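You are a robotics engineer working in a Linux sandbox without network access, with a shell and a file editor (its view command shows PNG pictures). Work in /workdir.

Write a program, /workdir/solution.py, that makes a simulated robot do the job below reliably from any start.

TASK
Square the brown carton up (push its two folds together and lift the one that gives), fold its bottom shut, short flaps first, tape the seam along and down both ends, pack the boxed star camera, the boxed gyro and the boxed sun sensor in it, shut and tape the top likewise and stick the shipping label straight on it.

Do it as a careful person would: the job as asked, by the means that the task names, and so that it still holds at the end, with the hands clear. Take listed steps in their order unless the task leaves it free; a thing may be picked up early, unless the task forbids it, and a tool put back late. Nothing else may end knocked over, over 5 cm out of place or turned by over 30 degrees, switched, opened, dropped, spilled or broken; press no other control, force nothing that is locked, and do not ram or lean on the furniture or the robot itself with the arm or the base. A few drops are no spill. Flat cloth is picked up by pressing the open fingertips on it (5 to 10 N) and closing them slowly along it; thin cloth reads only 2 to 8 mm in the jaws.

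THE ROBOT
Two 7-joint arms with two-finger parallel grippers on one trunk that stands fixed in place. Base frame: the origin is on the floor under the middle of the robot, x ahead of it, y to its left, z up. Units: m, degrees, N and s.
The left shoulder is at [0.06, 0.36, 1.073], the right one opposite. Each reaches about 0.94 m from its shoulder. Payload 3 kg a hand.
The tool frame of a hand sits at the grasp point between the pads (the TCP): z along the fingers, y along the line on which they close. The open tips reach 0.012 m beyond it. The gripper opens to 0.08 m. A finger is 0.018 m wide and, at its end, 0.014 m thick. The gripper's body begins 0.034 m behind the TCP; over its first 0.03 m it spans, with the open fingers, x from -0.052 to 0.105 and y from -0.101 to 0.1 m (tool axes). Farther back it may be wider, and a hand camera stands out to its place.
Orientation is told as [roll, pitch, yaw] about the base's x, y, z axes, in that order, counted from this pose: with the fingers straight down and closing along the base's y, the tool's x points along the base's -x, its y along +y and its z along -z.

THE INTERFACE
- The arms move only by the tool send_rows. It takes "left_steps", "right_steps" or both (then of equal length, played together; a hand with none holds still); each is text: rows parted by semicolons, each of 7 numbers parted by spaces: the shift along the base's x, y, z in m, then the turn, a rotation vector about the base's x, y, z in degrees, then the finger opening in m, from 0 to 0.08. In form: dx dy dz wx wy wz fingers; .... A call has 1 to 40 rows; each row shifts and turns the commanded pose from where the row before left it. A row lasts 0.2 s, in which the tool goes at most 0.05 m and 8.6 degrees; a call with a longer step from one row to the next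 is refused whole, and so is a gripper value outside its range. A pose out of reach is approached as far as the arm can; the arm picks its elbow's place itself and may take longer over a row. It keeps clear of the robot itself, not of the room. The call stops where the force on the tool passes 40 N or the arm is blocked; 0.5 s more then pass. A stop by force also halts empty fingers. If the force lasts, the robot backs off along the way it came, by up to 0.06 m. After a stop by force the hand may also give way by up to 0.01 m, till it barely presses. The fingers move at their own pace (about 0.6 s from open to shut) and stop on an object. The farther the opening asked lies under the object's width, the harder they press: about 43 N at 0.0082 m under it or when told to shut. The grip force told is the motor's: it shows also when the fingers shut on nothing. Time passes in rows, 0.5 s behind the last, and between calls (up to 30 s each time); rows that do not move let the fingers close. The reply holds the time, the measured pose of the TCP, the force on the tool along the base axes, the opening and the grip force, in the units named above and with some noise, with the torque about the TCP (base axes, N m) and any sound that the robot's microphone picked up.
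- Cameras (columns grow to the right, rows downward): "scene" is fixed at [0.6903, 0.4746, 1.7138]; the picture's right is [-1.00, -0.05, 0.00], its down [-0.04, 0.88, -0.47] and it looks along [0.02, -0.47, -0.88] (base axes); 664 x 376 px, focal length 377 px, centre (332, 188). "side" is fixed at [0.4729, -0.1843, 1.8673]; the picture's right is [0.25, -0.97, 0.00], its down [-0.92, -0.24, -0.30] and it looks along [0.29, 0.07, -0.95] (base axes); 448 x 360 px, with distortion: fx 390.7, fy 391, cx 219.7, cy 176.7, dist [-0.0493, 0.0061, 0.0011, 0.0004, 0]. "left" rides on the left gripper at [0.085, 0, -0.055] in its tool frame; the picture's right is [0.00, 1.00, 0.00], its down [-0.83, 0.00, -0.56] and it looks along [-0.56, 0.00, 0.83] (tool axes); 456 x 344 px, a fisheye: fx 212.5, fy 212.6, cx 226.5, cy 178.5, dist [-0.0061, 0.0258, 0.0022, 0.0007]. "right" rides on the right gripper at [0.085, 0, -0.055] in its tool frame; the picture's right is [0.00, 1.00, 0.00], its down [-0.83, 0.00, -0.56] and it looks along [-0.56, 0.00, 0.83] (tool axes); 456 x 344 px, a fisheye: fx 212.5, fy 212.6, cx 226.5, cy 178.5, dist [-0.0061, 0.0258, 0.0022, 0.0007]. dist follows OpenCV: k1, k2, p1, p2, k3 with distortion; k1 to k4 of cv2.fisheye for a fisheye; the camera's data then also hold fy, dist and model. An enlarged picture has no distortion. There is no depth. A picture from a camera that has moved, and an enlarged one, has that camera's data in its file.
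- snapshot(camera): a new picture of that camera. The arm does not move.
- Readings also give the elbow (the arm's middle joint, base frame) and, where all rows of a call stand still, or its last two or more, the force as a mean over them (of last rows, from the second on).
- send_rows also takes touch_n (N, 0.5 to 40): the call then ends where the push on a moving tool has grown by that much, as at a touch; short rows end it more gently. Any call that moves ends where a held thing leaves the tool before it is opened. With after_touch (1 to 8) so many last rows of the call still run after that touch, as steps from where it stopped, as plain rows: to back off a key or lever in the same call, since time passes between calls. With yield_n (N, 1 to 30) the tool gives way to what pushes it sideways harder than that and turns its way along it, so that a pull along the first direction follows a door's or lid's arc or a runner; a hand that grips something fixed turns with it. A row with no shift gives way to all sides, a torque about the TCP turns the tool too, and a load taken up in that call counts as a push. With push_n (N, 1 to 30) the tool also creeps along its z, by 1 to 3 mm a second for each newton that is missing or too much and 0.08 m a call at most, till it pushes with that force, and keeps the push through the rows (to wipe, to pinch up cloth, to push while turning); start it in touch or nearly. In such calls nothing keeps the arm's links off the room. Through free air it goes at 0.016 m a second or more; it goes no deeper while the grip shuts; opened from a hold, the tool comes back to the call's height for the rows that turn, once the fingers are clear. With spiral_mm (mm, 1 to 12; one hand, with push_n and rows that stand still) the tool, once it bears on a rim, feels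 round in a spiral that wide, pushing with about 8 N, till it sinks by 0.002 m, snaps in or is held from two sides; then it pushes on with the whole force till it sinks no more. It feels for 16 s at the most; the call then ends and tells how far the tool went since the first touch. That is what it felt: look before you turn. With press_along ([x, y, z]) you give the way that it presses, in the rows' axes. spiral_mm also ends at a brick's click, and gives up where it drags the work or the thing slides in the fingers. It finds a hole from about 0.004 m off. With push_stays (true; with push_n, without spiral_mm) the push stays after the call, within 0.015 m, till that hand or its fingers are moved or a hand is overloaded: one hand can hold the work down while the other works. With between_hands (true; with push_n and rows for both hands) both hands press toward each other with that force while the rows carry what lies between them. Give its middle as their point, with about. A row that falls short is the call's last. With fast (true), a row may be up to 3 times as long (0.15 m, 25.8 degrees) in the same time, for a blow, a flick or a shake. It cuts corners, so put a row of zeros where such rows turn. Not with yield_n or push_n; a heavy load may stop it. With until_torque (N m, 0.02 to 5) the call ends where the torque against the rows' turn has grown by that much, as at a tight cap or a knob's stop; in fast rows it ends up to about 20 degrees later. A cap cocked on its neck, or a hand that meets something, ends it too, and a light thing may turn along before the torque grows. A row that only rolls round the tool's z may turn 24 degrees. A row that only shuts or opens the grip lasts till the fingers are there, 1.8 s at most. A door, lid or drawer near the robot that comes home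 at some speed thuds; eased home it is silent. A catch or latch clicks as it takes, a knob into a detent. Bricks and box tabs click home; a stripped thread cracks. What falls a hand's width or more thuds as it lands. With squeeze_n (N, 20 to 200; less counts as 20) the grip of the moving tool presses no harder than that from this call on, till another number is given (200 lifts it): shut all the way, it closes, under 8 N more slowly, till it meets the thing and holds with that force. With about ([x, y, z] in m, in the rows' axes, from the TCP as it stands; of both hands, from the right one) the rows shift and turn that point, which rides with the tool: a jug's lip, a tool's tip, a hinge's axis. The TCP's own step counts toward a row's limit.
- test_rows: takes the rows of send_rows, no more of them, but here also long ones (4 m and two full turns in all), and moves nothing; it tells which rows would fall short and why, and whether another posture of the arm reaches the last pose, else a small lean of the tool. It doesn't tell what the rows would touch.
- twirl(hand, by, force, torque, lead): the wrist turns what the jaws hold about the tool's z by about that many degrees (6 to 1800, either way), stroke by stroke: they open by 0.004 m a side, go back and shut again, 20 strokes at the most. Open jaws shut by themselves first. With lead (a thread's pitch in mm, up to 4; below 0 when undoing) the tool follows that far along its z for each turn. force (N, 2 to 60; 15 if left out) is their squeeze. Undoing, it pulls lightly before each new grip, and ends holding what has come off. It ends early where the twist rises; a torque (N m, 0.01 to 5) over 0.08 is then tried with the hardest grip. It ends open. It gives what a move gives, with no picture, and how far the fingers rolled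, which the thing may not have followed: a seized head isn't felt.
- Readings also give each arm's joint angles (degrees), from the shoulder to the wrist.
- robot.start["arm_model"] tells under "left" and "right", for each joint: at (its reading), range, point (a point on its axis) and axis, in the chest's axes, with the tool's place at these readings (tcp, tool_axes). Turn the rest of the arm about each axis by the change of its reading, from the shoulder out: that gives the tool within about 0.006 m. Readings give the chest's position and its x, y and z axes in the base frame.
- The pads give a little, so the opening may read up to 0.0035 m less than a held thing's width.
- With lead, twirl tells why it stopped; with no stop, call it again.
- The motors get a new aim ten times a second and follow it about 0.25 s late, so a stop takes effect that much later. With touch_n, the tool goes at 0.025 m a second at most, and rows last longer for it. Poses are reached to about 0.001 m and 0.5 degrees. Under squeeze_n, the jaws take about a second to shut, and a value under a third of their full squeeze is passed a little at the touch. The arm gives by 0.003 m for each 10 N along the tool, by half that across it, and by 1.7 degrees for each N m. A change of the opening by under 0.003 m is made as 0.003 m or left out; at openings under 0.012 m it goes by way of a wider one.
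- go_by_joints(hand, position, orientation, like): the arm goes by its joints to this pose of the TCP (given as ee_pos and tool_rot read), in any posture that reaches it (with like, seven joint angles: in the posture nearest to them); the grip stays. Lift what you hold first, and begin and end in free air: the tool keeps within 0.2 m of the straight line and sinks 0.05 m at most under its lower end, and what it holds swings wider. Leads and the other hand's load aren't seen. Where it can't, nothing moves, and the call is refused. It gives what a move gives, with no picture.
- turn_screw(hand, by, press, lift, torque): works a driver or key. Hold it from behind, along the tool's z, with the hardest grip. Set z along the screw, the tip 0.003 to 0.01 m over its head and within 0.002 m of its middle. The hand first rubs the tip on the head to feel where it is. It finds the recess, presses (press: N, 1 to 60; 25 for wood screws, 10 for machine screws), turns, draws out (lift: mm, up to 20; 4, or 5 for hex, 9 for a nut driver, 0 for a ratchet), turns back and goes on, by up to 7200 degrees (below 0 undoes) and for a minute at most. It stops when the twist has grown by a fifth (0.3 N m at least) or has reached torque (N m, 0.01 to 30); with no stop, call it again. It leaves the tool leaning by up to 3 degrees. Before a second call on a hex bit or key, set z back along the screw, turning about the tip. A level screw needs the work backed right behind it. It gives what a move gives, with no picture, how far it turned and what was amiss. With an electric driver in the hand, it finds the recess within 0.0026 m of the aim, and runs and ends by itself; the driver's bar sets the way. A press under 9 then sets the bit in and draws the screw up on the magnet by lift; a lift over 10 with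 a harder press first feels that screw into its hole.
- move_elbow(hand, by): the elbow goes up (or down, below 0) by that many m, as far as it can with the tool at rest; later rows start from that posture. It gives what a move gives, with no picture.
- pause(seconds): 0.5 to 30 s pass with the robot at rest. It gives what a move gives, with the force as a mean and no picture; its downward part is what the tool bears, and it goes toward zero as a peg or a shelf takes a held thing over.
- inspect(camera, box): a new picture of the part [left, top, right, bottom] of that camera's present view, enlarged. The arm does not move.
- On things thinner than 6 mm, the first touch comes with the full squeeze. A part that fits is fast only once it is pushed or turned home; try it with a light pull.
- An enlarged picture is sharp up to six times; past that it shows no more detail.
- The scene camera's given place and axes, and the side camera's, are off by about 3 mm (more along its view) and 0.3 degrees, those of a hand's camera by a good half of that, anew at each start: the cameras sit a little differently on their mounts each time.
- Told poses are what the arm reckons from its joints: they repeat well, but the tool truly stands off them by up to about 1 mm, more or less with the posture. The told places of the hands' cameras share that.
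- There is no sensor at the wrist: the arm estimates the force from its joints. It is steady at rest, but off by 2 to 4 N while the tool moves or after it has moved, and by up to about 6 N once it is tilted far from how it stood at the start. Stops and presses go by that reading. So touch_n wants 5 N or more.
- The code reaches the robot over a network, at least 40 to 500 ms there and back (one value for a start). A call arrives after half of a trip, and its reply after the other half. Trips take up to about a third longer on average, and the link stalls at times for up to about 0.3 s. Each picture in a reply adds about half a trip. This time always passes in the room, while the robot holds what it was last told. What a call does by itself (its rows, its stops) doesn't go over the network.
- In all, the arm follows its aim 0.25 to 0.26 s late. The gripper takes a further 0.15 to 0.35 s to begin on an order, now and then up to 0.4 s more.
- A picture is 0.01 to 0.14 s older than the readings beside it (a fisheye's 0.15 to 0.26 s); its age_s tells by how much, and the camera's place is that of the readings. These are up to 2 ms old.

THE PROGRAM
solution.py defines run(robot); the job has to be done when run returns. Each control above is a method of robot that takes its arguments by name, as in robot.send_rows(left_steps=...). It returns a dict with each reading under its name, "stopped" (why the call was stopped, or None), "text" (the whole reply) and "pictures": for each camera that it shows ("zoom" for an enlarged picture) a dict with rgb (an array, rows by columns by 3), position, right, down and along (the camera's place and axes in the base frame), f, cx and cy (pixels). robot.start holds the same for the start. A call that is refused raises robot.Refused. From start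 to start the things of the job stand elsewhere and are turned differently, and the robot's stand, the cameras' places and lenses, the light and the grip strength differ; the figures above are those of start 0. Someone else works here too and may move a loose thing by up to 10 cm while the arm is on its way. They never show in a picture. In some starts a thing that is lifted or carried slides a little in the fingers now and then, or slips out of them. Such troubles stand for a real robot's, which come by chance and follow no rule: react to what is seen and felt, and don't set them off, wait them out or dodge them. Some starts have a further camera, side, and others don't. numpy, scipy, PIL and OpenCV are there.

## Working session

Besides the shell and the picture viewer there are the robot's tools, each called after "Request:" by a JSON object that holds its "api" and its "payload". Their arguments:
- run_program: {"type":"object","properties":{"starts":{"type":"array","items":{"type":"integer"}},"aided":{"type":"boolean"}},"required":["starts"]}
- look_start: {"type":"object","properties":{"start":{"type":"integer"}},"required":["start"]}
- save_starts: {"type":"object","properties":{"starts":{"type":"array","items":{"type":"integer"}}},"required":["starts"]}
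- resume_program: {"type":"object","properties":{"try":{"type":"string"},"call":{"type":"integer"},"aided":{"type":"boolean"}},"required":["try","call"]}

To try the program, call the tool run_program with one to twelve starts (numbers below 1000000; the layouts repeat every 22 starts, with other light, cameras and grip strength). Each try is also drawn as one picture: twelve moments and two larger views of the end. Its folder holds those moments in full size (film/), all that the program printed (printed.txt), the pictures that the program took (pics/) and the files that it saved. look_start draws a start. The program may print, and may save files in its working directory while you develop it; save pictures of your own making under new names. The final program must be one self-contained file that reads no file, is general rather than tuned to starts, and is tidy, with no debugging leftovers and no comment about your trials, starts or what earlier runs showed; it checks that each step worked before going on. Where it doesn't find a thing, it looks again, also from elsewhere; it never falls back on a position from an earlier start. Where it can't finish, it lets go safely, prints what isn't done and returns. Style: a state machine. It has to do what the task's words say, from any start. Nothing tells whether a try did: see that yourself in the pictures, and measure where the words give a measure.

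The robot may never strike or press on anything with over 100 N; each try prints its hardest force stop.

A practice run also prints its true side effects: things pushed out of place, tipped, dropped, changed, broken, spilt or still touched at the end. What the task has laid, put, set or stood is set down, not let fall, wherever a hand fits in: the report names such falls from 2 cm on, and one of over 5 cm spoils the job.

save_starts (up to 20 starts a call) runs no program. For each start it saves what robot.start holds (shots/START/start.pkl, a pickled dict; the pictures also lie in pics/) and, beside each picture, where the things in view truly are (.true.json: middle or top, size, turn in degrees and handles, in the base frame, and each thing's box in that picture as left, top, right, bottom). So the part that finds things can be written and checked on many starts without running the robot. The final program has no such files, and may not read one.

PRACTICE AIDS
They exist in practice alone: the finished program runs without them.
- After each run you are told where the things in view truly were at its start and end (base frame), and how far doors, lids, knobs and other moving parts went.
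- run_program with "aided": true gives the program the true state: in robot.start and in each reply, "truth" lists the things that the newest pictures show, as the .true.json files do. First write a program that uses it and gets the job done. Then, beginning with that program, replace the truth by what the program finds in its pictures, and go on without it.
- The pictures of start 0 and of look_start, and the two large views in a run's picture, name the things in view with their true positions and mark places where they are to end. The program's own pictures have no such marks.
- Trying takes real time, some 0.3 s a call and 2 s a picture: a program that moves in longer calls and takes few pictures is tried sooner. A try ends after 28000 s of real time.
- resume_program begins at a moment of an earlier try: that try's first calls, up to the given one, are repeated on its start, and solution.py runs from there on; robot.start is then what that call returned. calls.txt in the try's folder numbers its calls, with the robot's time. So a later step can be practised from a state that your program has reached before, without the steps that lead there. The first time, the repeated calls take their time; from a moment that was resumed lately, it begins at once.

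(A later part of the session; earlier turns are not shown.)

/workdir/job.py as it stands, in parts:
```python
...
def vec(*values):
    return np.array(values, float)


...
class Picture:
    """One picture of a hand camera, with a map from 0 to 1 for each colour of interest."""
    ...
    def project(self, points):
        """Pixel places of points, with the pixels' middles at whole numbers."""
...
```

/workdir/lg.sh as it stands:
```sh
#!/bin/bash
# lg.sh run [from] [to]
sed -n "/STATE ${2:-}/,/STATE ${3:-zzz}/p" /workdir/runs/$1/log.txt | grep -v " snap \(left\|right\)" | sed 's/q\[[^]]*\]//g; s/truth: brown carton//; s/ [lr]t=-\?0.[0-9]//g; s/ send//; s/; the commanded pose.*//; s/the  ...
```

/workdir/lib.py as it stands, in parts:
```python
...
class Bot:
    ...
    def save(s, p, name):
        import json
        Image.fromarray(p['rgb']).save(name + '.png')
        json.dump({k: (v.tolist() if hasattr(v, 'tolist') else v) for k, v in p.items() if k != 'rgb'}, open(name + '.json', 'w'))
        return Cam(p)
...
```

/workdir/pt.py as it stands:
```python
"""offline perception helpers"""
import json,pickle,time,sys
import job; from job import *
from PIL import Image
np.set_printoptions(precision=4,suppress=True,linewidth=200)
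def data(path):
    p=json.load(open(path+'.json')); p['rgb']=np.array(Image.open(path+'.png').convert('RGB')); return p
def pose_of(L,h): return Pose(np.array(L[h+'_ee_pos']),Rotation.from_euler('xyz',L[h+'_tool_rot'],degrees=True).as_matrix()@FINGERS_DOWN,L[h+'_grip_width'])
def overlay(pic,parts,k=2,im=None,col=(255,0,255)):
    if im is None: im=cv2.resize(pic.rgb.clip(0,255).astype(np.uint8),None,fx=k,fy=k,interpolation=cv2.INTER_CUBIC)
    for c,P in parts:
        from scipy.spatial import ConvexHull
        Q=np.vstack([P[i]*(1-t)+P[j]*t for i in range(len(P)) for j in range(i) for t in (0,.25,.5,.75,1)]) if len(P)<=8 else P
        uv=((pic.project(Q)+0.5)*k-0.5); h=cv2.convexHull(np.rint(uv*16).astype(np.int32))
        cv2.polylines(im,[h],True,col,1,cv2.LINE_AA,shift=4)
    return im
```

```bash
cd /workdir && W=210 ./lg.sh 051_start2 | grep -B6 -A1 "^put_gun_back:" | sed 's/[lbfr][btw]=[-0-9.]*//g' | cut -c1-180;  grep "find tape" runs/051_start2/log.txt | cut -c1-170 | tail -4; for r in runs/04[5-8]_*/; do echo $r; grep "left the tool;\|slid in\|missed\|met some" $r/log.txt | grep "^[a-z]" | cut -c1-90 | sort | uniq -c; done;  W=210 ./lg.sh 051_start14 | grep -B8 "^make_room:" | sed 's/[lbfr][btw]=[-0-9.]*//g' | cut -c1-180; grep "find gyro" runs/051_start14/log.txt | head -4 | cut -c1-170
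```

```text
 [343 670s] tape:1689 | L [0.6638 0.1254 0.919 ] F[-1 1 -2] g0.0796 
 [0.625, -0.114, 0.792] y162.0 t90        roller [-0.0006 0.1625 0.0992]
STATE put_gun_back call 343 t=670 wall=1240
 [344 674s] travel:1245 | L [0.5496 0.4198 1.0969] F[ 0 -1 -2] g0.0796 
 [345 679s] travel:1245 | R [ 0.7286 -0.2788 0.8102] F[-2 -2 1] g0.0 
 TEXT heard: thud / stopped in row 18 (right hand): the held thing left the tool
put_gun_back: stopped in row 18 (right hand): the held thing left the tool
STATE recover call 345 t=679 wall=1253
    find tape gun: [ 0.8003 -0.3138  1.2188] fits [(0.93, 0.79), (0.93, 0.79)] truth: red tape gun [0.8, -0.316, 0.769] y1.0 t0
    find tape gun: [ 0.8003 -0.3134  1.2188] fits [(0.94, 0.8), (0.94, 0.81)] truth: red tape gun [0.8, -0.316, 0.769] y1.0 t0
    find tape gun: [ 0.8003 -0.3134  1.125 ] fits [(0.97, 0.83)] truth: red tape gun [0.8, -0.316, 0.769] y1.0 t0
    find tape gun: [ 0.7407 -0.294  -4.7812] fits [(0.39, 0.46), (0.93, 0.83)] truth: red tape gun [0.74, -0.296, 0.769] y-6.0 t0
runs/045_start0/
runs/045_start1/
runs/045_start17/
runs/045_start4/
      1 make_room: the gyro has met something
runs/046_start1/
runs/047_start1/
runs/048_start0/
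      1 pack: the sun sensor has met something
      1 tape: the tape gun has slid in the fingers
runs/048_start17/
runs/048_start2/
      1 pack: stopped in row 4 (left hand): the held thing left the tool; the commanded pose is no
      1 pack: the sun sensor has met something
      1 recover: stopped in row 8 (left hand): the held thing left the tool; the commanded pose is
      1 tape: stopped in row 4 (right hand): the held thing left the tool; the commanded pose is n
      6 tape: the tape gun has slid in the fingers
runs/048_start4/
      1 make_room: the fingers missed the gyro
 [5 10s] travel:1245 | L [0.6603 0.2062 0.8639] F[ 0 1 -1] g0.0739 
 find gyro: [ 0.658 0.2078 -0.2344 0.74 ] fits [(0.96, 0.9)] truth: gyro [0.658, 0.208, 0.76] y-180.0 t0
 [7 11s] take:1316 | L [0.6582 0.2075 0.8196] F[ 0 0 -1] g0.0739 
 [0.692, -0.012, 0.742] y-107.0 t0      
 [8 14s] take:1317 | L [0.658 0.2076 0.774 ] F[-1 1 0] g0.0739 
 [0.692, -0.012, 0.742] y-107.0 t0      
 [9 16s] take:1319 | L [0.658 0.2076 0.7741] F[-1 1 0] g0.0 
 [0.692, -0.012, 0.742] y-107.0 t0      
make_room: the fingers missed the gyro
    find gyro: [ 0.6605  0.2065 -2.1094  0.74  ] fits [(0.87, 0.84)] truth: gyro [0.658, 0.208, 0.76] y-180.0 t0
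    find gyro: [ 0.658   0.2078 -0.2344  0.74  ] fits [(0.96, 0.9)] truth: gyro [0.658, 0.208, 0.76] y-180.0 t0
    find gyro: [0.7334 0.1394 3.75   0.74  ] fits [(0.89, 0.83)] truth: gyro [0.731, 0.141, 0.76] y-175.0 t0
    find gyro: [0.7304 0.1408 3.9844 0.74  ] fits [(0.97, 0.91)] truth: gyro [0.731, 0.141, 0.76] y-175.0 t0
```

```bash
cd /workdir && for r in 051_start2 051_start14; do W=250 ./lg.sh $r | sed -n '/STATE turn_for_packing/,/STATE fold_short/p' | grep "STATE\|find top\|find gyro\|find sun\|push_gyro\|gyro \[\|sun sensor \[\|star camera \[" | sed 's/[lbfr][btw]=[-0-9.]*//g; s/brown carton inside//; s/tNone//' | cut -c1-190 | grep -v "0.7[67][0-9]\?\] y.* t0 *$" | head -42; echo; done
```

```text
STATE turn_for_packing call 157 t=318 wall=598
 find top: [ 0.613 0.0005 -2. 1.7188 5.625 1.6875 -32.9375 -34.0625] fits [(0.97, 0.92)] [0.539, 0.0, 0.792] y88.0 t90  [0.615, -0.003, 0.748] y88.0       
STATE pack call 167 t=339 wall=640
 [0.539, 0.0, 0.792] y88.0 t90 gyro [0.666, 0.378, 0.784] y-25.0 t0      
 slip gyro [0. 0. 0.] truth: gyro [0.625, 0.001, 0.96] y-1.0 t0
 [0.539, 0.0, 0.792] y88.0 t90 gyro [0.625, 0.0, 0.865] y-1.0 t0       
STATE push_gyro_to_wall call 183 t=368 wall=701
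 [186 377s] push_gyro_to_wall:1776 | R [0.567 0.0018 0.8318] F[-2 0 3] g0.0199 
 [187 378s] push_gyro_to_wall:1777 | R [0.5673 0.0015 0.7813] F[-1 0 1] g0.0199 
 [188 380s] push_gyro_to_wall:1778 | R [0.5986 0.0008 0.7817] F[-2 -1 2] g0.0199 
 [189 383s] push_gyro_to_wall:1779 | R [0.5833 0.001 0.9606] F[-1 -1 0] g0.0199 
 find top: [ 0.6195 0.0005 -2. 0.5625 5.625 0.9375 -29.9375 -35.75 ] fits [(0.94, 0.87)] [0.543, 0.0, 0.792] y88.0 t90  [0.62, -0.003, 0.748] y88.0       
STATE pack call 193 t=387 wall=734
 find sun sensor: [0.7751 0.2899 8.4375 0.74 ] fits [(0.96, 0.89)] truth: sun sensor [0.777, 0.29, 0.756] y9.0 t0
 [0.543, 0.0, 0.792] y88.0 t90 sun sensor [0.777, 0.29, 0.756] y9.0 t0     
 [0.543, 0.0, 0.792] y88.0 t90 sun sensor [0.777, 0.29, 0.756] y9.0 t0     
 [0.543, 0.0, 0.792] y88.0 t90 sun sensor [0.775, 0.29, 0.756] y8.0 t0     
 [0.543, 0.0, 0.792] y88.0 t90 sun sensor [0.776, 0.29, 0.781] y8.0 t0     
 slip sun sensor [ 0.002 -0.0008 0. ] truth: sun sensor [0.589, 0.003, 0.965] y88.0 t0
 [0.543, 0.0, 0.792] y88.0 t90 sun sensor [0.59, 0.002, 0.859] y88.0 t0       
 [0.548, 0.0, 0.792] y88.0 t90 sun sensor [0.593, 0.002, 0.776] y88.0 t29       
 [0.547, 0.0, 0.792] y87.0 t90 sun sensor [0.593, 0.001, 0.772] y87.0 t29       
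STATE recover call 206 t=410 wall=768
 slip sun sensor [-0.0005 -0.0041 -1.5 ] truth: sun sensor [0.775, 0.288, 0.799] y9.0 t30
 find top: [ 0.6237 0.0004 -2.25 1.375 5.625 1.5 -26.9375 -36.875 ] fits [(0.95, 0.87)] [0.547, 0.0, 0.792] y87.0 t90  [0.623, -0.003, 0.748] y87.0       
 find sun sensor: [0.7751 0.2836 6.0938 0.74 ] fits [(0.96, 0.88)] truth: sun sensor [0.775, 0.286, 0.756] y7.0 t0
STATE pack call 222 t=435 wall=806
 find sun sensor: [0.7733 0.2859 7.2656 0.74 ] fits [(0.96, 0.89)] truth: sun sensor [0.775, 0.286, 0.756] y7.0 t0
 [0.547, 0.0, 0.792] y87.0 t90 sun sensor [0.775, 0.286, 0.756] y7.0 t0      
 [0.547, 0.0, 0.792] y87.0 t90 sun sensor [0.775, 0.286, 0.756] y7.0 t0     
 [0.547, 0.0, 0.792] y87.0 t90 sun sensor [0.773, 0.286, 0.756] y7.0 t0     
 [0.547, 0.0, 0.792] y87.0 t90 sun sensor [0.773, 0.286, 0.78] y7.0 t0     
 slip sun sensor [ 0.002 0. -0.75 ] truth: sun sensor [0.593, 0.003, 0.965] y88.0 t0
 [0.547, 0.0, 0.792] y87.0 t90 sun sensor [0.594, 0.002, 0.859] y88.0 t1       
 [0.547, 0.0, 0.792] y87.0 t90 sun sensor [0.594, 0.002, 0.773] y88.0 t1       
 [0.547, 0.0, 0.792] y87.0 t90 sun sensor [0.594, 0.002, 0.764] y88.0 t1       
 [0.546, 0.0, 0.792] y88.0 t90 sun sensor [0.594, 0.001, 0.761] y88.0 t3       
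 [0.546, 0.0, 0.792] y88.0 t90 sun sensor [0.594, 0.001, 0.761] y88.0 t3       
 find sun sensor: [ 0.5949 -0.0009 88.6875 0.745 ] fits [(0.97, 0.96)] truth: sun sensor [0.594, 0.001, 0.761] y88.0 t3
 find top: [ 0.6237 0.0004 -2.25 1.4062 5.625 1.875 -27.5 -37.25 ] fits [(0.94, 0.84)] [0.546, 0.0, 0.792] y88.0 t90  [0.623, -0.003, 0.748] y88.0       
STATE pack call 241 t=466 wall=856
STATE recover call 250 t=481 wall=874

STATE turn_for_packing call 188 t=369 wall=703
 find top: [ 0.6192 -0.002 -1.125 -1.6562 4.6875 -1.5 -29.5625 -35. ] fits [(0.97, 0.93)] [0.542, -0.006, 0.792] y88.0 t90  [0.619, -0.009, 0.748] y88.0      
STATE pack call 198 t=389 wall=739
 [0.542, -0.006, 0.792] y88.0 t90 gyro [0.58, 0.306, 0.785] y-134.0 t0      
 slip gyro [0. 0. 0.] truth: gyro [0.633, -0.002, 0.961] y179.0 t0
 [0.542, -0.006, 0.792] y88.0 t90 gyro [0.633, -0.001, 0.864] y180.0 t0      
STATE push_gyro_to_wall call 214 t=418 wall=783
 [217 426s] push_gyro_to_wall:1776 | R [ 0.5724 -0.0007 0.8317] F[-3 0 0] g0.0207 
 [218 428s] push_gyro_to_wall:1777 | R [ 0.5721 -0.0008 0.7825] F[-1 -2 -1] g0.0207 
 [219 429s] push_gyro_to_wall:1778 | R [ 0.6039 -0.0008 0.783 ] F[-4 -2 3] g0.0207 
 [220 432s] push_gyro_to_wall:1779 | R [ 0.589 -0.0014 0.9615] F[-1 -1 -2] g0.0207 
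 find top: [ 0.6262 -0.0019 -2.125 0.2188 4.875 -3.9375 -27.875 -35.375 ] fits [(0.94, 0.89)] [0.549, -0.006, 0.792] y88.0 t90  [0.625, -0.009, 0.748] y88.0      
STATE pack call 224 t=436 wall=804
 find sun sensor: [ 0.5727 -0.4475 0.9375 0.74 ] fits [(0.92, 0.86)] truth: sun sensor [0.573, -0.445, 0.756] y180.0 t0
 [0.549, -0.006, 0.792] y88.0 t90 sun sensor [0.573, -0.445, 0.756] y180.0 t0    
 [0.549, -0.006, 0.792] y88.0 t90 sun sensor [0.573, -0.445, 0.756] y180.0 t0   
 [0.549, -0.006, 0.792] y88.0 t90 sun sensor [0.573, -0.445, 0.756] y180.0 t0   
 [0.549, -0.006, 0.792] y88.0 t90 sun sensor [0.573, -0.445, 0.781] y-180.0 t0   
 slip sun sensor [ 0.0025 -0.001 0. ] truth: sun sensor [0.593, -0.001, 0.966] y-93.0 t0
 [0.549, -0.006, 0.792] y88.0 t90 sun sensor [0.595, 0.0, 0.86] y-93.0 t0      
 [0.549, -0.006, 0.792] y88.0 t90 sun sensor [0.596, -0.001, 0.773] y-92.0 t25       
 [0.549, -0.006, 0.792] y88.0 t90 sun sensor [0.597, 0.0, 0.771] y-92.0 t25       
 [0.549, -0.006, 0.792] y88.0 t90 sun sensor [0.6, 0.0, 0.762] y-90.0 t3       
 [0.549, -0.006, 0.792] y88.0 t90 sun sensor [0.6, 0.0, 0.762] y-90.0 t3       
 find sun sensor: [ 0.6015 -0.0015 88.5781 0.745 ] fits [(0.99, 0.92)] truth: sun sensor [0.6, 0.0, 0.762] y-90.0 t3
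 find top: [ 0.6262 -0.0019 -1.125 0.7188 2.625 0. -27.875 -35.375 ] fits [(0.94, 0.85)] [0.549, -0.006, 0.792] y88.0 t90  [0.625, -0.009, 0.748] y88.0       
STATE pack call 243 t=469 wall=855
 [0.549, -0.006, 0.792] y88.0 t90 star camera [0.769, -0.541, 0.786] y68.0 t0 
 slip star camera [0. 0. 0.] truth: star camera [0.641, -0.001, 0.96] y-1.0 t0
 [0.549, -0.006, 0.792] y88.0 t90 star camera [0.641, -0.002, 0.905] y-1.0 t0       
 [0.549, -0.006, 0.792] y88.0 t90 star camera [0.642, -0.002, 0.82] y-1.0 t0       
 [0.549, -0.006, 0.792] y88.0 t90 star camera [0.641, -0.002, 0.805] y-1.0 t0        
 [0.549, -0.006, 0.792] y88.0 t90 star camera [0.641, -0.002, 0.804] y-1.0 t0        
 [0.549, -0.006, 0.792] y88.0 t90 star camera [0.641, -0.002, 0.804] y-1.0 t0       
 find star camera: [ 0.6425 -0.0032 -2.0625 0.785 ] fits [(0.99, 0.91)] truth: star camera [0.641, -0.002, 0.804] y-1.0 t0
 find top: [ 0.6272 -0.002 -1.625 -0.6562 3.5625 -1.875 -28.0625 -36.875 ] fits [(0.95, 0.8)] [0.549, -0.006, 0.792] y88.0 t90  [0.625, -0.009, 0.748] y88.0       
STATE fold_short_flaps call 262 t=501 wall=902
```

```bash
cd /workdir && for r in 051_start2 051_start14; do sed -n '/STATE push_gyro/,/STATE pack/p' runs/$r/log.txt | grep "gyro \[" | sed 's/[lbfr][btw]=[-0-9.]*//g; s/brown carton inside//; s/tNone//' | cut -c1-190; echo; done; sed -n '/STATE pack call 224/,/STATE pack call 243/p' runs/051_start14/log.txt | grep "^ *\[" | cut -c1-130 | tail -12; ls runs/051_start14/pics | tr '\n' ' ' | cut -c600-1500
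```

```text
 truth: brown carton [0.539, 0.0, 0.792] y88.0 t90 gyro [0.624, 0.0, 0.764] y-1.0 t0        
 truth: brown carton [0.539, 0.0, 0.792] y88.0 t90 gyro [0.624, 0.0, 0.764] y-1.0 t0        
 truth: brown carton [0.543, 0.0, 0.792] y88.0 t90 gyro [0.649, -0.001, 0.764] y-2.0 t0        
 truth: brown carton [0.543, 0.0, 0.792] y88.0 t90 gyro [0.649, -0.001, 0.764] y-2.0 t0        
    find gyro: [ 0.655  -0.0007 -0.5938  0.745 ] fits [(0.96, 0.57)] truth: gyro [0.649, -0.001, 0.764] y-2.0 t0

 truth: brown carton [0.542, -0.006, 0.792] y88.0 t90 gyro [0.633, 0.0, 0.764] y180.0 t0        
 truth: brown carton [0.542, -0.006, 0.792] y88.0 t90 gyro [0.633, 0.0, 0.764] y180.0 t0        
 truth: brown carton [0.549, -0.006, 0.792] y88.0 t90 gyro [0.653, -0.001, 0.764] y179.0 t0        
 truth: brown carton [0.549, -0.006, 0.792] y88.0 t90 gyro [0.653, -0.001, 0.764] y179.0 t0        
    find gyro: [ 0.6622 -0.0022 -1.125   0.745 ] fits [(1.0, 0.6)] truth: gyro [0.653, -0.001, 0.764] y179.0 t0

 [232 452s] take:1329 send | R [ 0.5724 -0.4466 0.7905] F[ 2 0 -1] g0.0697 q[ -4 30 -12 123 47 47 36]
 [233 456s] travel:1245 send | R [ 0.5945 -0.001 0.9754] F[-2 -2 -2] g0.0697 q[23 38 8 76 10 90 31]
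 [234 456s] slip:1333 snap right
 [235 458s] pack:1744 send | R [ 0.5966 -0.0002 0.8693] F[-1 2 -3] g0.0697 q[24 46 8 78 9 80 29]
 [236 460s] set_down:1346 send | R [ 0.5958 -0.0015 0.78 ] F[-1 0 -1] g0.0697 q[26 54 6 77 10 74 27]
 [237 462s] set_down:1347 send | R [0.5969 0.0001 0.7778] F[ 0 -2 2] g0.0697 q[26 55 6 77 10 73 27]
 [238 463s] set_down:1350 send | R [0.5968 0.0001 0.7779] F[ 0 -2 2] g0.0798 q[26 55 6 77 10 73 27]
 [239 466s] pack:1746 send | R [ 0.5962 -0.0007 0.9745] F[-1 0 -2] g0.0798 q[25 39 7 75 10 91 31]
 [240 466s] pack:1747 snap right
 [241 469s] look_from:1249 send | L [0.5402 0.2117 1.1398] F[-1 -1 -2] g0.0798 q[ 15 -13 0 125 8 63 -57] | R [ 0.5401 -0.2164 1.13
 [242 469s] look_from:1252 snap left
 [243 469s] look_from:1252 snap right
son 090_left.png 091_right.json 091_right.png 102_left.json 102_left.png 103_right.json 103_right.png 112_left.json 112_left.png 113_right.json 113_right.png 124_left.json 124_left.png 125_right.json 125_right.png 134_left.json 134_left.png 135_right.json 135_right.png 137_right.json 137_right.png 142_right.json 142_right.png 148_right.json 148_right.png 180_right.json 180_right.png 190_left.json 190_left.png 191_right.json 191_right.png 193_left.json 193_left.png 194_right.json 194_right.png 204_left.json 204_left.png 205_right.json 205_right.png 215_left.json 215_left.png 216_right.json 216_right.png 224_left.json 224_left.png 225_right.json 225_right.png 235_left.json 235_left.png 236_right.json 236_right.png 240_left.json 240_left.png 244_left.json 244_left.png 247_left.json 247_left.png 253_left.json 253_left.png 261_right.json 261_right.png 263_left.json 263_left.png 264_right.json 
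```

```bash
cd /workdir && ls runs/051_start17/pics | grep png | tr '\n' ' ' | cut -c500-1100; cat > t41.py <<'EOF'
from pt import *
import glob
D='runs/051_start17/pics/'
fs=sorted(glob.glob(D+'*.png'))
ims=[]
for f in fs:
    n=int(f.split('/')[-1][:3])
    if 160<n<186 and 'zoom' not in f:
        p=Picture(data(f[:-4]),[])
        uv=p.project(vec(0.81,-0.29,0.77))
        if 60<uv[0]<400 and 60<uv[1]<290:
            u,v=uv.astype(int); im=np.array(Image.open(f).convert('RGB'))
            im=np.pad(im,((100,100),(100,100),(0,0)))[v:v+200,u:u+200]; ims.append(cv2.resize(im,None,fx=2,fy=2,interpolation=cv2.INTER_CUBIC)); print(f,p.eye)
Image.fromarray(np.hstack(ims[:4])).save('v/a.png')
EOF
python3 t41.py
```

```text
png 179_right.png 195_left.png 196_right.png 198_left.png 199_right.png 201_left.png 202_right.png 204_left.png 205_right.png 212_left.png 213_right.png 215_left.png 216_right.png 218_left.png 219_right.png 221_left.png 222_right.png 229_left.png 230_right.png 232_left.png 233_right.png 235_left.png 236_right.png 238_left.png 239_right.png 246_left.png 247_right.png 249_left.png 250_right.png 252_left.png 253_right.png 255_left.png 256_right.png 263_left.png 264_right.png 266_left.png 267_right.png 269_left.png 270_right.png 272_left.png 273_right.png 280_left.png 281_right.png 283_left.png 284
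runs/051_start17/pics/168_left.png [0.5278 0.277  1.1789]
runs/051_start17/pics/169_right.png [ 0.5272 -0.3216  1.1809]
runs/051_start17/pics/172_right.png [ 0.5846 -0.2194  1.1556]
runs/051_start17/pics/174_right.png [ 0.7319 -0.4696  0.9851]
```

View /workdir/v/a.png

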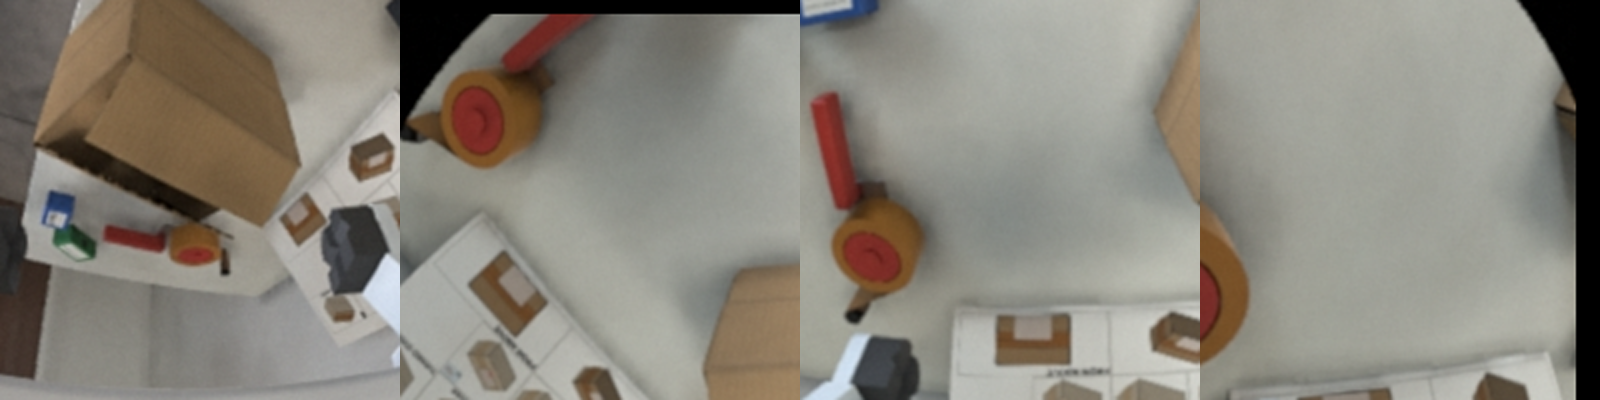

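```bash
cd /workdir && wc -l src/*.py && cat cfg.py && cat build.sh && cat tail.py && cat src/1_base.py
```

```text
  289 src/1_base.py
  243 src/2_vision.py
  206 src/3_things.py
  186 src/4_body.py
  254 src/5_paths.py
  722 src/6_job.py
 1900 total
RESUME='051_start4/state_30.pkl'
WATCH=('square_up','tip_over','fold_','spread','drag','tape','label','pack','push_gyro','set_down','take','exp')
def exp(self):
    body=self.body; x=self.carton
    body.readings.update(TAP.start); body.aim=squaring_steps(x,self.work_y,OPENING)[-1]
    TAP.inspect(camera='scene',box=[200,60,480,260])
    try: body.move(squaring_steps(x,self.work_y,EASING),speed=0.08)
    except Trouble as t: print(t)
    TAP.inspect(camera='scene',box=[200,60,480,260])
    body.look(*HANDS)
def hook(job):
    exp(job); return True
#!/bin/bash
cd /workdir && cat src/[0-9]*.py > job.py && cat job.py tail.py > devjob.py
cat > solution.py <<'F'
import sys, shutil
sys.path.insert(0, '/workdir')
shutil.copy('/workdir/devjob.py', 'devjob_copy.txt')
from devjob import run
F


# ================================================================ development tail (not in the final program)
import sys, os, pickle, time, traceback
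np.set_printoptions(precision=4, suppress=True, linewidth=220, legacy='1.25')
exec(open('/workdir/cfg.py').read())
SHOW = []
class Tap:
    def __init__(s, robot): s._r = robot; s.start = robot.start; s.Refused = robot.Refused; s.n = 0; s.t = robot.start.get('t', 0); s.truth = {}; s.note(robot.start)
    def note(s, r):
        if r.get('truth'): s.truth = {t['name']: t for t in r['truth']}
    def __getattr__(s, name):
        fn = getattr(s._r, name)
        def call(**k):
            fr = sys._getframe(1)
            while fr.f_back and not isinstance(fr.f_locals.get('self'), Job): fr = fr.f_back
            try: r = fn(**k)
            except Exception as e:
                print(f'  REFUSED {name}: {str(e)[:300]}'); raise
            s.n += 1; s.t = r.get('t', s.t); s.note(r)
            line = f'  [{s.n} {s.t:.0f}s] {fr.f_code.co_name}:{fr.f_lineno} {name[:4]}'
            if 'left_ee_pos' in r:
                for h in HANDS:
                    if h + '_steps' in k or k.get('hand') == h:
                        line += f" | {h[0].upper()} {np.array(r[h+'_ee_pos'])} F{np.round(r[h+'_force']).astype(int)} g{r[h+'_grip_width']} q{np.round(r[h+'_joint angles']).astype(int)}"
                ex = [l for l in r['text'].split('\n') if l and not l.startswith(('t:', 'left_', 'right_', 'chest', 'left joints allow', 'right joints allow', 'stops so far'))]
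                if ex: line += '\n      TEXT ' + ' / '.join(ex)[:400]
                if any(w in fr.f_code.co_name for w in WATCH): line += '\n      ' + s.brief()
                if fr.f_code.co_name == 'tape' and 'top' in fr.f_locals:
                    P = Pose(vec(*r['right_ee_pos']), Rotation.from_euler('xyz', r['right_tool_rot'], degrees=True).as_matrix() @ FINGERS_DOWN, 0)
                    line += ' roller ' + str(((P.p + P.R @ GUN_ROLLER - fr.f_locals['top']) @ fr.f_locals['M']).round(4))
            else: line += ' ' + str(k.get('camera'))
            print(' '.join(line.split(' ')).replace('   ', ' ').replace('  ', ' '), flush=True)
            return r
        return call
    def brief(s, keys=None):
        out = []
        for n, t in s.truth.items():
            if keys and not any(k in n for k in keys): continue
            if 'now' in t:
                if 'back wall' in n or 'right wall' in n: continue
                w = n.split()[2:]; out.append(f"{w[0][0]}{w[1][0]}={t['now']}" if n.startswith('brown') else f"{n}={t['now']}")
            elif keys or n == 'brown carton' or any(k in n for k in SHOW): out.append(f"{n.replace('boxed ', '')} {t.get('centre', t.get('top'))} y{t.get('yaw')} t{t.get('tilt')}")
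        return 'truth: ' + ' '.join(out)
_find, _fit = find, fit
def fit(*a, **k):
    f = _fit(*a, **k); FITS.append(f); return f
FITS = []
def find(name, *a, **k):
    del FITS[:]; x = _find(name, *a, **k)
    key = {'tape gun': ('gun',), 'label feeder': ('label',), 'leaflet': ('leaflet',)}.get(name, (name,) if name in BOXES else ('brown',))
    print(f'    find {name}: {x} fits', [(round(f.match, 2), round(f.seen, 2)) + (() if x is not None else (f.x.round(3).tolist(),)) for f in FITS], TAP.brief(key)); return x
_slip = Job.slip
def slip(self):
    x = None
    try: x = _slip(self)
    finally: print('    slip', self.grasp.name, x, TAP.brief((self.grasp.name,)))
    return x
Job.slip = slip
_ls = Job.label_slip
def label_slip(self):
    del FITS[:]; x = _ls(self); print('    slip label', x, FITS, TAP.brief(('shipping',))); return x
Job.label_slip = label_slip
_shares = taped_shares
def taped_shares(*a):
    s = _shares(*a); print('    shares', np.round(s, 2)); return s
def run(robot):
    global TAP
    so = sys.stdout; sys.stdout = open('log.txt', 'w'); w0 = time.time(); summary = []
    try:
        TAP = Tap(robot)
        if 'arm_model' not in robot.start or robot.start.get('t', 0) > 1:
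            n, job = pickle.load(open('/workdir/runs/' + RESUME, 'rb')); job.body.robot = TAP; TAP.n = n
            for k, v in Job(type('R', (), {'start': pickle.load(open('/workdir/shots/0/start.pkl', 'rb'))})).__dict__.items(): job.__dict__.setdefault(k, v)
        else: job = Job(TAP)
        while job.state != 'done':
            job.body.robot = None; pickle.dump((TAP.n, job), open(f'state_{TAP.n}.pkl', 'wb')); job.body.robot = TAP
            state = job.state; print(f'STATE {state} call {TAP.n} t={TAP.t:.0f} wall={time.time()-w0:.0f}', flush=True)
            SHOW[:] = ['shipping'] if 'label' in state else job.to_do[:1] if state == 'pack' else ['gyro'] if 'gyro' in state else []
            if hook(job): break
            job.step()
        if job.form == 'labelled': print('LABEL', job.carton, TAP.brief(('shipping', 'inside')))
        so.write(f'last state {state} t={TAP.t:.0f}\n')
    except Exception:
        traceback.print_exc(file=sys.stdout); so.write(traceback.format_exc()[-500:])
    finally:
        sys.stdout.close(); sys.stdout = so
        so.write(''.join(l for l in open('log.txt') if not l.startswith((' ', 'STATE', 'Trace')))[:500])
"""Squares up the brown carton, tapes its bottom, packs the three boxed instruments, tapes its top and labels it.

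Everything is found with the two hand cameras, by fitting models of the things to their coloured outlines.
The job is a state machine (class Job): each state looks, acts, checks its result and names the next state.
Lengths are in metres and angles in degrees, in the base frame unless stated otherwise.
"""
import itertools
from collections import Counter, namedtuple
from functools import partial

import cv2
import numpy as np
from scipy.spatial.transform import Rotation

TABLE = 0.74
AHEAD, LEFT, UP = np.eye(3)
HANDS = ("left", "right")
SIDE = {"left": 1, "right": -1}
OTHER = {"left": "right", "right": "left"}
OPEN = 0.08


class Trouble(Exception):
    """A step did not go as it should."""


# ---------------------------------------------------------------- geometry

Pose = namedtuple("Pose", "p R grip")
Block = namedtuple("Block", "centre R half")
FINGERS_DOWN = np.diag([-1.0, 1.0, -1.0])
CORNERS = np.array(list(itertools.product((-1.0, 1.0), repeat=3)))


def vec(*values):
    return np.array(values, float)


def sin(angle):
    return np.sin(np.radians(angle))


def cos(angle):
    return np.cos(np.radians(angle))


def wrap(angle, period=360):
    return (angle + period / 2) % period - period / 2


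def unit(v):
    return v / np.linalg.norm(v)


def heading(v):
    return np.degrees(np.arctan2(v[1], v[0]))


def rot_y(angle):
    c, s = cos(angle), sin(angle)
    return np.array([[c, 0, s], [0, 1, 0], [-s, 0, c]])


def rot_z(angle):
    c, s = cos(angle), sin(angle)
    return np.array([[c, -s, 0], [s, c, 0], [0, 0, 1]])


def rot_vector(R):
    return Rotation.from_matrix(R).as_rotvec(degrees=True)


def nearest_rotation(M):
    u, _, vt = np.linalg.svd(np.array(M, float))
    return u @ vt


def axes_from(z, y):
    """Tool axes with the fingers along z, closing along y."""
    y = unit(y - z * (y @ z))
    return np.column_stack([np.cross(y, z), y, z])


def leaning(toward, lean=0):
    """Fingers down with the camera's side toward a level direction, then tilted so that this side comes up."""
    return rot_z(heading(toward) + 180) @ rot_y(lean) @ FINGERS_DOWN


def shifted(pose, by, grip=None):
    return Pose(pose.p + by, pose.R, pose.grip if grip is None else grip)


def gripping(pose, grip):
    return Pose(pose.p, pose.R, grip)


def raised(pose, height):
    return shifted(pose, UP * max(0, height - pose.p[2]))


def slipped(pose, slip):
    """Where the hand would be, had it gone along with a thing that slipped by (x, z, turn) between its pads."""
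    return Pose(pose.p + pose.R @ vec(slip[0], 0, slip[1]), pose.R @ rot_y(slip[2]), pose.grip)


def making_up_for(pose, slip):
    R = pose.R @ rot_y(-slip[2])
    return Pose(pose.p - R @ vec(slip[0], 0, slip[1]), R, pose.grip)


def strides(a, b, length, angle):
    """How many strides of at most this length and angle lead from pose a to pose b."""
    turn = np.linalg.norm(rot_vector(b.R @ a.R.T))
    return max(1, int(np.ceil(max(np.linalg.norm(b.p - a.p) / length, turn / angle) - 1e-6)))


def divided(a, b, n):
    """The n poses in equal strides after a up to b."""
    turn = np.radians(rot_vector(b.R @ a.R.T))
    return [Pose(a.p + (b.p - a.p) * i / n, cv2.Rodrigues(turn * i / n)[0] @ a.R, b.grip) for i in range(1, n + 1)]


def densely(poses, length=0.03, angle=10):
    return poses[:1] + [p for a, b in zip(poses, poses[1:]) for p in divided(a, b, strides(a, b, length, angle))]


def block(origin, R, low, high):
    low, high = np.array(low, float), np.array(high, float)
    return Block(origin + R @ (low + high) / 2, R, np.abs(high - low) / 2)


def corners(b):
    return b.centre + (CORNERS * b.half) @ b.R.T


def clearance(points, blocks):
    """Least distance from the points to the blocks, below zero inside one."""
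    least = 1.0
    for b in blocks:
        beyond = np.abs((points - b.centre) @ b.R) - b.half
        least = min(least, (np.linalg.norm(beyond.clip(0), axis=1) + beyond.max(1).clip(None, 0)).min())
    return least


def skin(blocks, spacing=0.018):
    """Points spread over the faces of the blocks."""
    points = []
    for b in blocks:
        grid = np.array(list(itertools.product(*(np.linspace(-1, 1, int(2 * h / spacing) + 2) for h in b.half))))
        points.append(b.centre + (grid[np.abs(grid).max(1) == 1] * b.half) @ b.R.T)
    return np.vstack(points)


# ---------------------------------------------------------------- the robot's shape and kinematics

CAMERA_AT = vec(0.085, 0, -0.055)
CAMERA_AXES = nearest_rotation([[0, -0.827, -0.562], [1, 0, 0], [0, -0.562, 0.827]])


def hand_blocks(pose, camera=True):
    w = pose.grip / 2
    spans = [((-0.024, -0.102, -0.07), (0.024, 0.102, -0.034)), ((-0.032, -0.1, -0.11), (0.032, 0.1, -0.065)),
             ((-0.052, -0.017, -0.082), (-0.02, 0.017, -0.045)), ((-0.046, -0.046, -0.21), (0.046, 0.046, -0.11))]
    for side in (-1, 1):
        spans += [((-0.01, side * w, -0.012), (0.01, side * (w + 0.015), 0.012)),
                  ((-0.011, side * (w + 0.003), -0.034), (0.011, side * (w + 0.027), -0.01))]
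    if camera:
        spans += [((0.075, -0.015, -0.082), (0.11, 0.015, -0.049)), ((0.03, -0.01, -0.105), (0.09, 0.01, -0.07))]
    return [block(pose.p, pose.R, *span) for span in spans]


HAND_SKINS = {}


def hand_points(poses):
    """Points on the hand's surface in all these poses."""
    points = []
    for pose in poses:
        grip = round(pose.grip, 2)
        if grip not in HAND_SKINS:
            HAND_SKINS[grip] = skin(hand_blocks(Pose(np.zeros(3), np.eye(3), grip)))
        points.append(pose.p + HAND_SKINS[grip] @ pose.R.T)
    return np.vstack(points)


def looking(eye, target, grip=OPEN):
    """Pose that puts the hand's camera at eye, aimed at target, with the fingers on the far side."""
    along = unit(target - eye)
    right = unit(np.cross(UP, along))
    R = np.column_stack([right, np.cross(along, right), along]) @ CAMERA_AXES.T
    return Pose(eye - R @ CAMERA_AT, R, grip)


class Arm:
    """Kinematics of one arm, from the model that the robot tells."""

    EASY = vec(0, 15, 0, 110, 0, 65, -20)
    EASY_SPREAD = vec(60, 60, 60, 80, 80, 70, 200)

    def __init__(self, start, hand):
        model = start["arm_model"][hand]
        chest, axes = np.array(start["chest position"]), np.array(start["chest axes"]).T
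        self.at, self.range = np.array(model["at"]), np.array(model["range"])
        self.points = chest + np.array(model["point"]) @ axes.T
        self.axes = np.array([unit(axes @ a) for a in model["axis"]])
        self.skew = np.array([np.cross(np.eye(3), a) for a in self.axes])
        self.tcp = chest + axes @ model["tcp"]
        self.tool = nearest_rotation(axes @ np.array(model["tool_axes"]).T)

    def forward(self, q):
        """Tool position and axes, and each joint's point and axis."""
        t = np.radians(q - self.at)[:, None, None]
        turns = np.eye(3) + np.sin(t) * self.skew + (1 - np.cos(t)) * (self.skew @ self.skew)
        R, shift, points, axes = np.eye(3), np.zeros(3), np.empty((7, 3)), np.empty((7, 3))
        for i in range(7):
            points[i], axes[i] = R @ self.points[i] + shift, R @ self.axes[i]
            R = R @ turns[i]
            shift = points[i] - R @ self.points[i]
        return R @ self.tcp + shift, R @ self.tool, points, axes

    def inverse(self, pose, q, ease=30):
        """Joint angles for the pose, found from q and eased away from the limits; None if out of reach."""
        q = np.array(q, float)
        middle, half = self.range.mean(1), np.ptp(self.range, axis=1) / 2
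        for step in range(ease + 25):
            p, R, points, axes = self.forward(q)
            error = np.r_[pose.p - p, 0.3 * cv2.Rodrigues(pose.R @ R.T)[0].ravel()]
            if step >= ease and np.linalg.norm(error) < 5e-4:
                return q
            J = np.vstack([np.cross(axes, p - points).T, 0.3 * axes.T])
            used = (q - middle) / half
            weighted = np.clip(1 - used ** 12, 0.02, 1)[:, None] * J.T
            inverse = weighted @ np.linalg.inv(J @ weighted + 2e-4 * np.eye(6))
            dq = inverse @ error
            if step < ease:
                pull = -0.3 * used ** 7 - 4 * (q - self.EASY) / self.EASY_SPREAD ** 2
                dq += pull - inverse @ (J @ pull)
            dq *= min(1, 0.4 / (np.abs(dq).max() + 1e-9))
            q = np.clip(q + np.degrees(dq), self.range[:, 0], self.range[:, 1])
        return None

    def strain(self, q):
        """How awkward a posture is: far from the easy one, stretched, or near a limit."""
        room = np.minimum(q - self.range[:, 0], self.range[:, 1] - q)
        return (((q - self.EASY) / self.EASY_SPREAD) ** 2).sum() + ((25 - room).clip(0) ** 2).sum() / 100

    def posture(self, pose):
        """The least awkward joint angles for the pose, or None."""
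        found = [self.inverse(pose, np.r_[self.EASY[:6], roll]) for roll in (-150, -45, 60)]
        return min((q for q in found if q is not None), key=self.strain, default=None)

    def follow(self, q, poses):
        """The joint angles after going straight through the poses from q, or None if they cannot be followed."""
        for pose in densely([Pose(*self.forward(q)[:2], 0), *poses], 0.06, 15)[1:]:
            q = self.inverse(pose, q, ease=3)
            if q is None:
                return None
        return q

    def overreach(self, pose):
        """By how much the pose needs the wrist farther from the shoulder than a slightly bent arm holds it."""
        x, y, z = (pose.p - self.points[1]) @ pose.R
        return np.hypot(np.hypot(x, y) - 0.088, z - 0.207) - 0.705

    def drawn_in(self, pose, allowed=0.0):
        """The pose, shifted level toward the shoulder as far as it takes to bring it within reach."""
        inward = unit((self.points[1] - pose.p) * (1, 1, 0))
        for _ in range(30):
            if self.overreach(pose) <= max(allowed, 0):
                break
            pose = shifted(pose, inward * 0.008)
        return pose

    def lifted(self, pose, height):
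        return self.drawn_in(raised(pose, height), self.overreach(pose))

    def link_clearance(self, q, blocks):
        points = self.forward(q)[2]
        return clearance(np.linspace(points[3], points[4], 12), blocks) - 0.075

    def link_blocks(self, q):
        """Rough blocks round the forearm and the wrist."""
        points = self.forward(q)[2]
        blocks = []
        for a, b in ((points[3], points[4]), (points[4], points[6])):
            R = axes_from(unit(b - a), vec(0.1, 1, 0.01))
            blocks.append(block(a, R, (-0.09, -0.09, -0.06), (0.09, 0.09, np.linalg.norm(b - a) + 0.06)))
        return blocks
```

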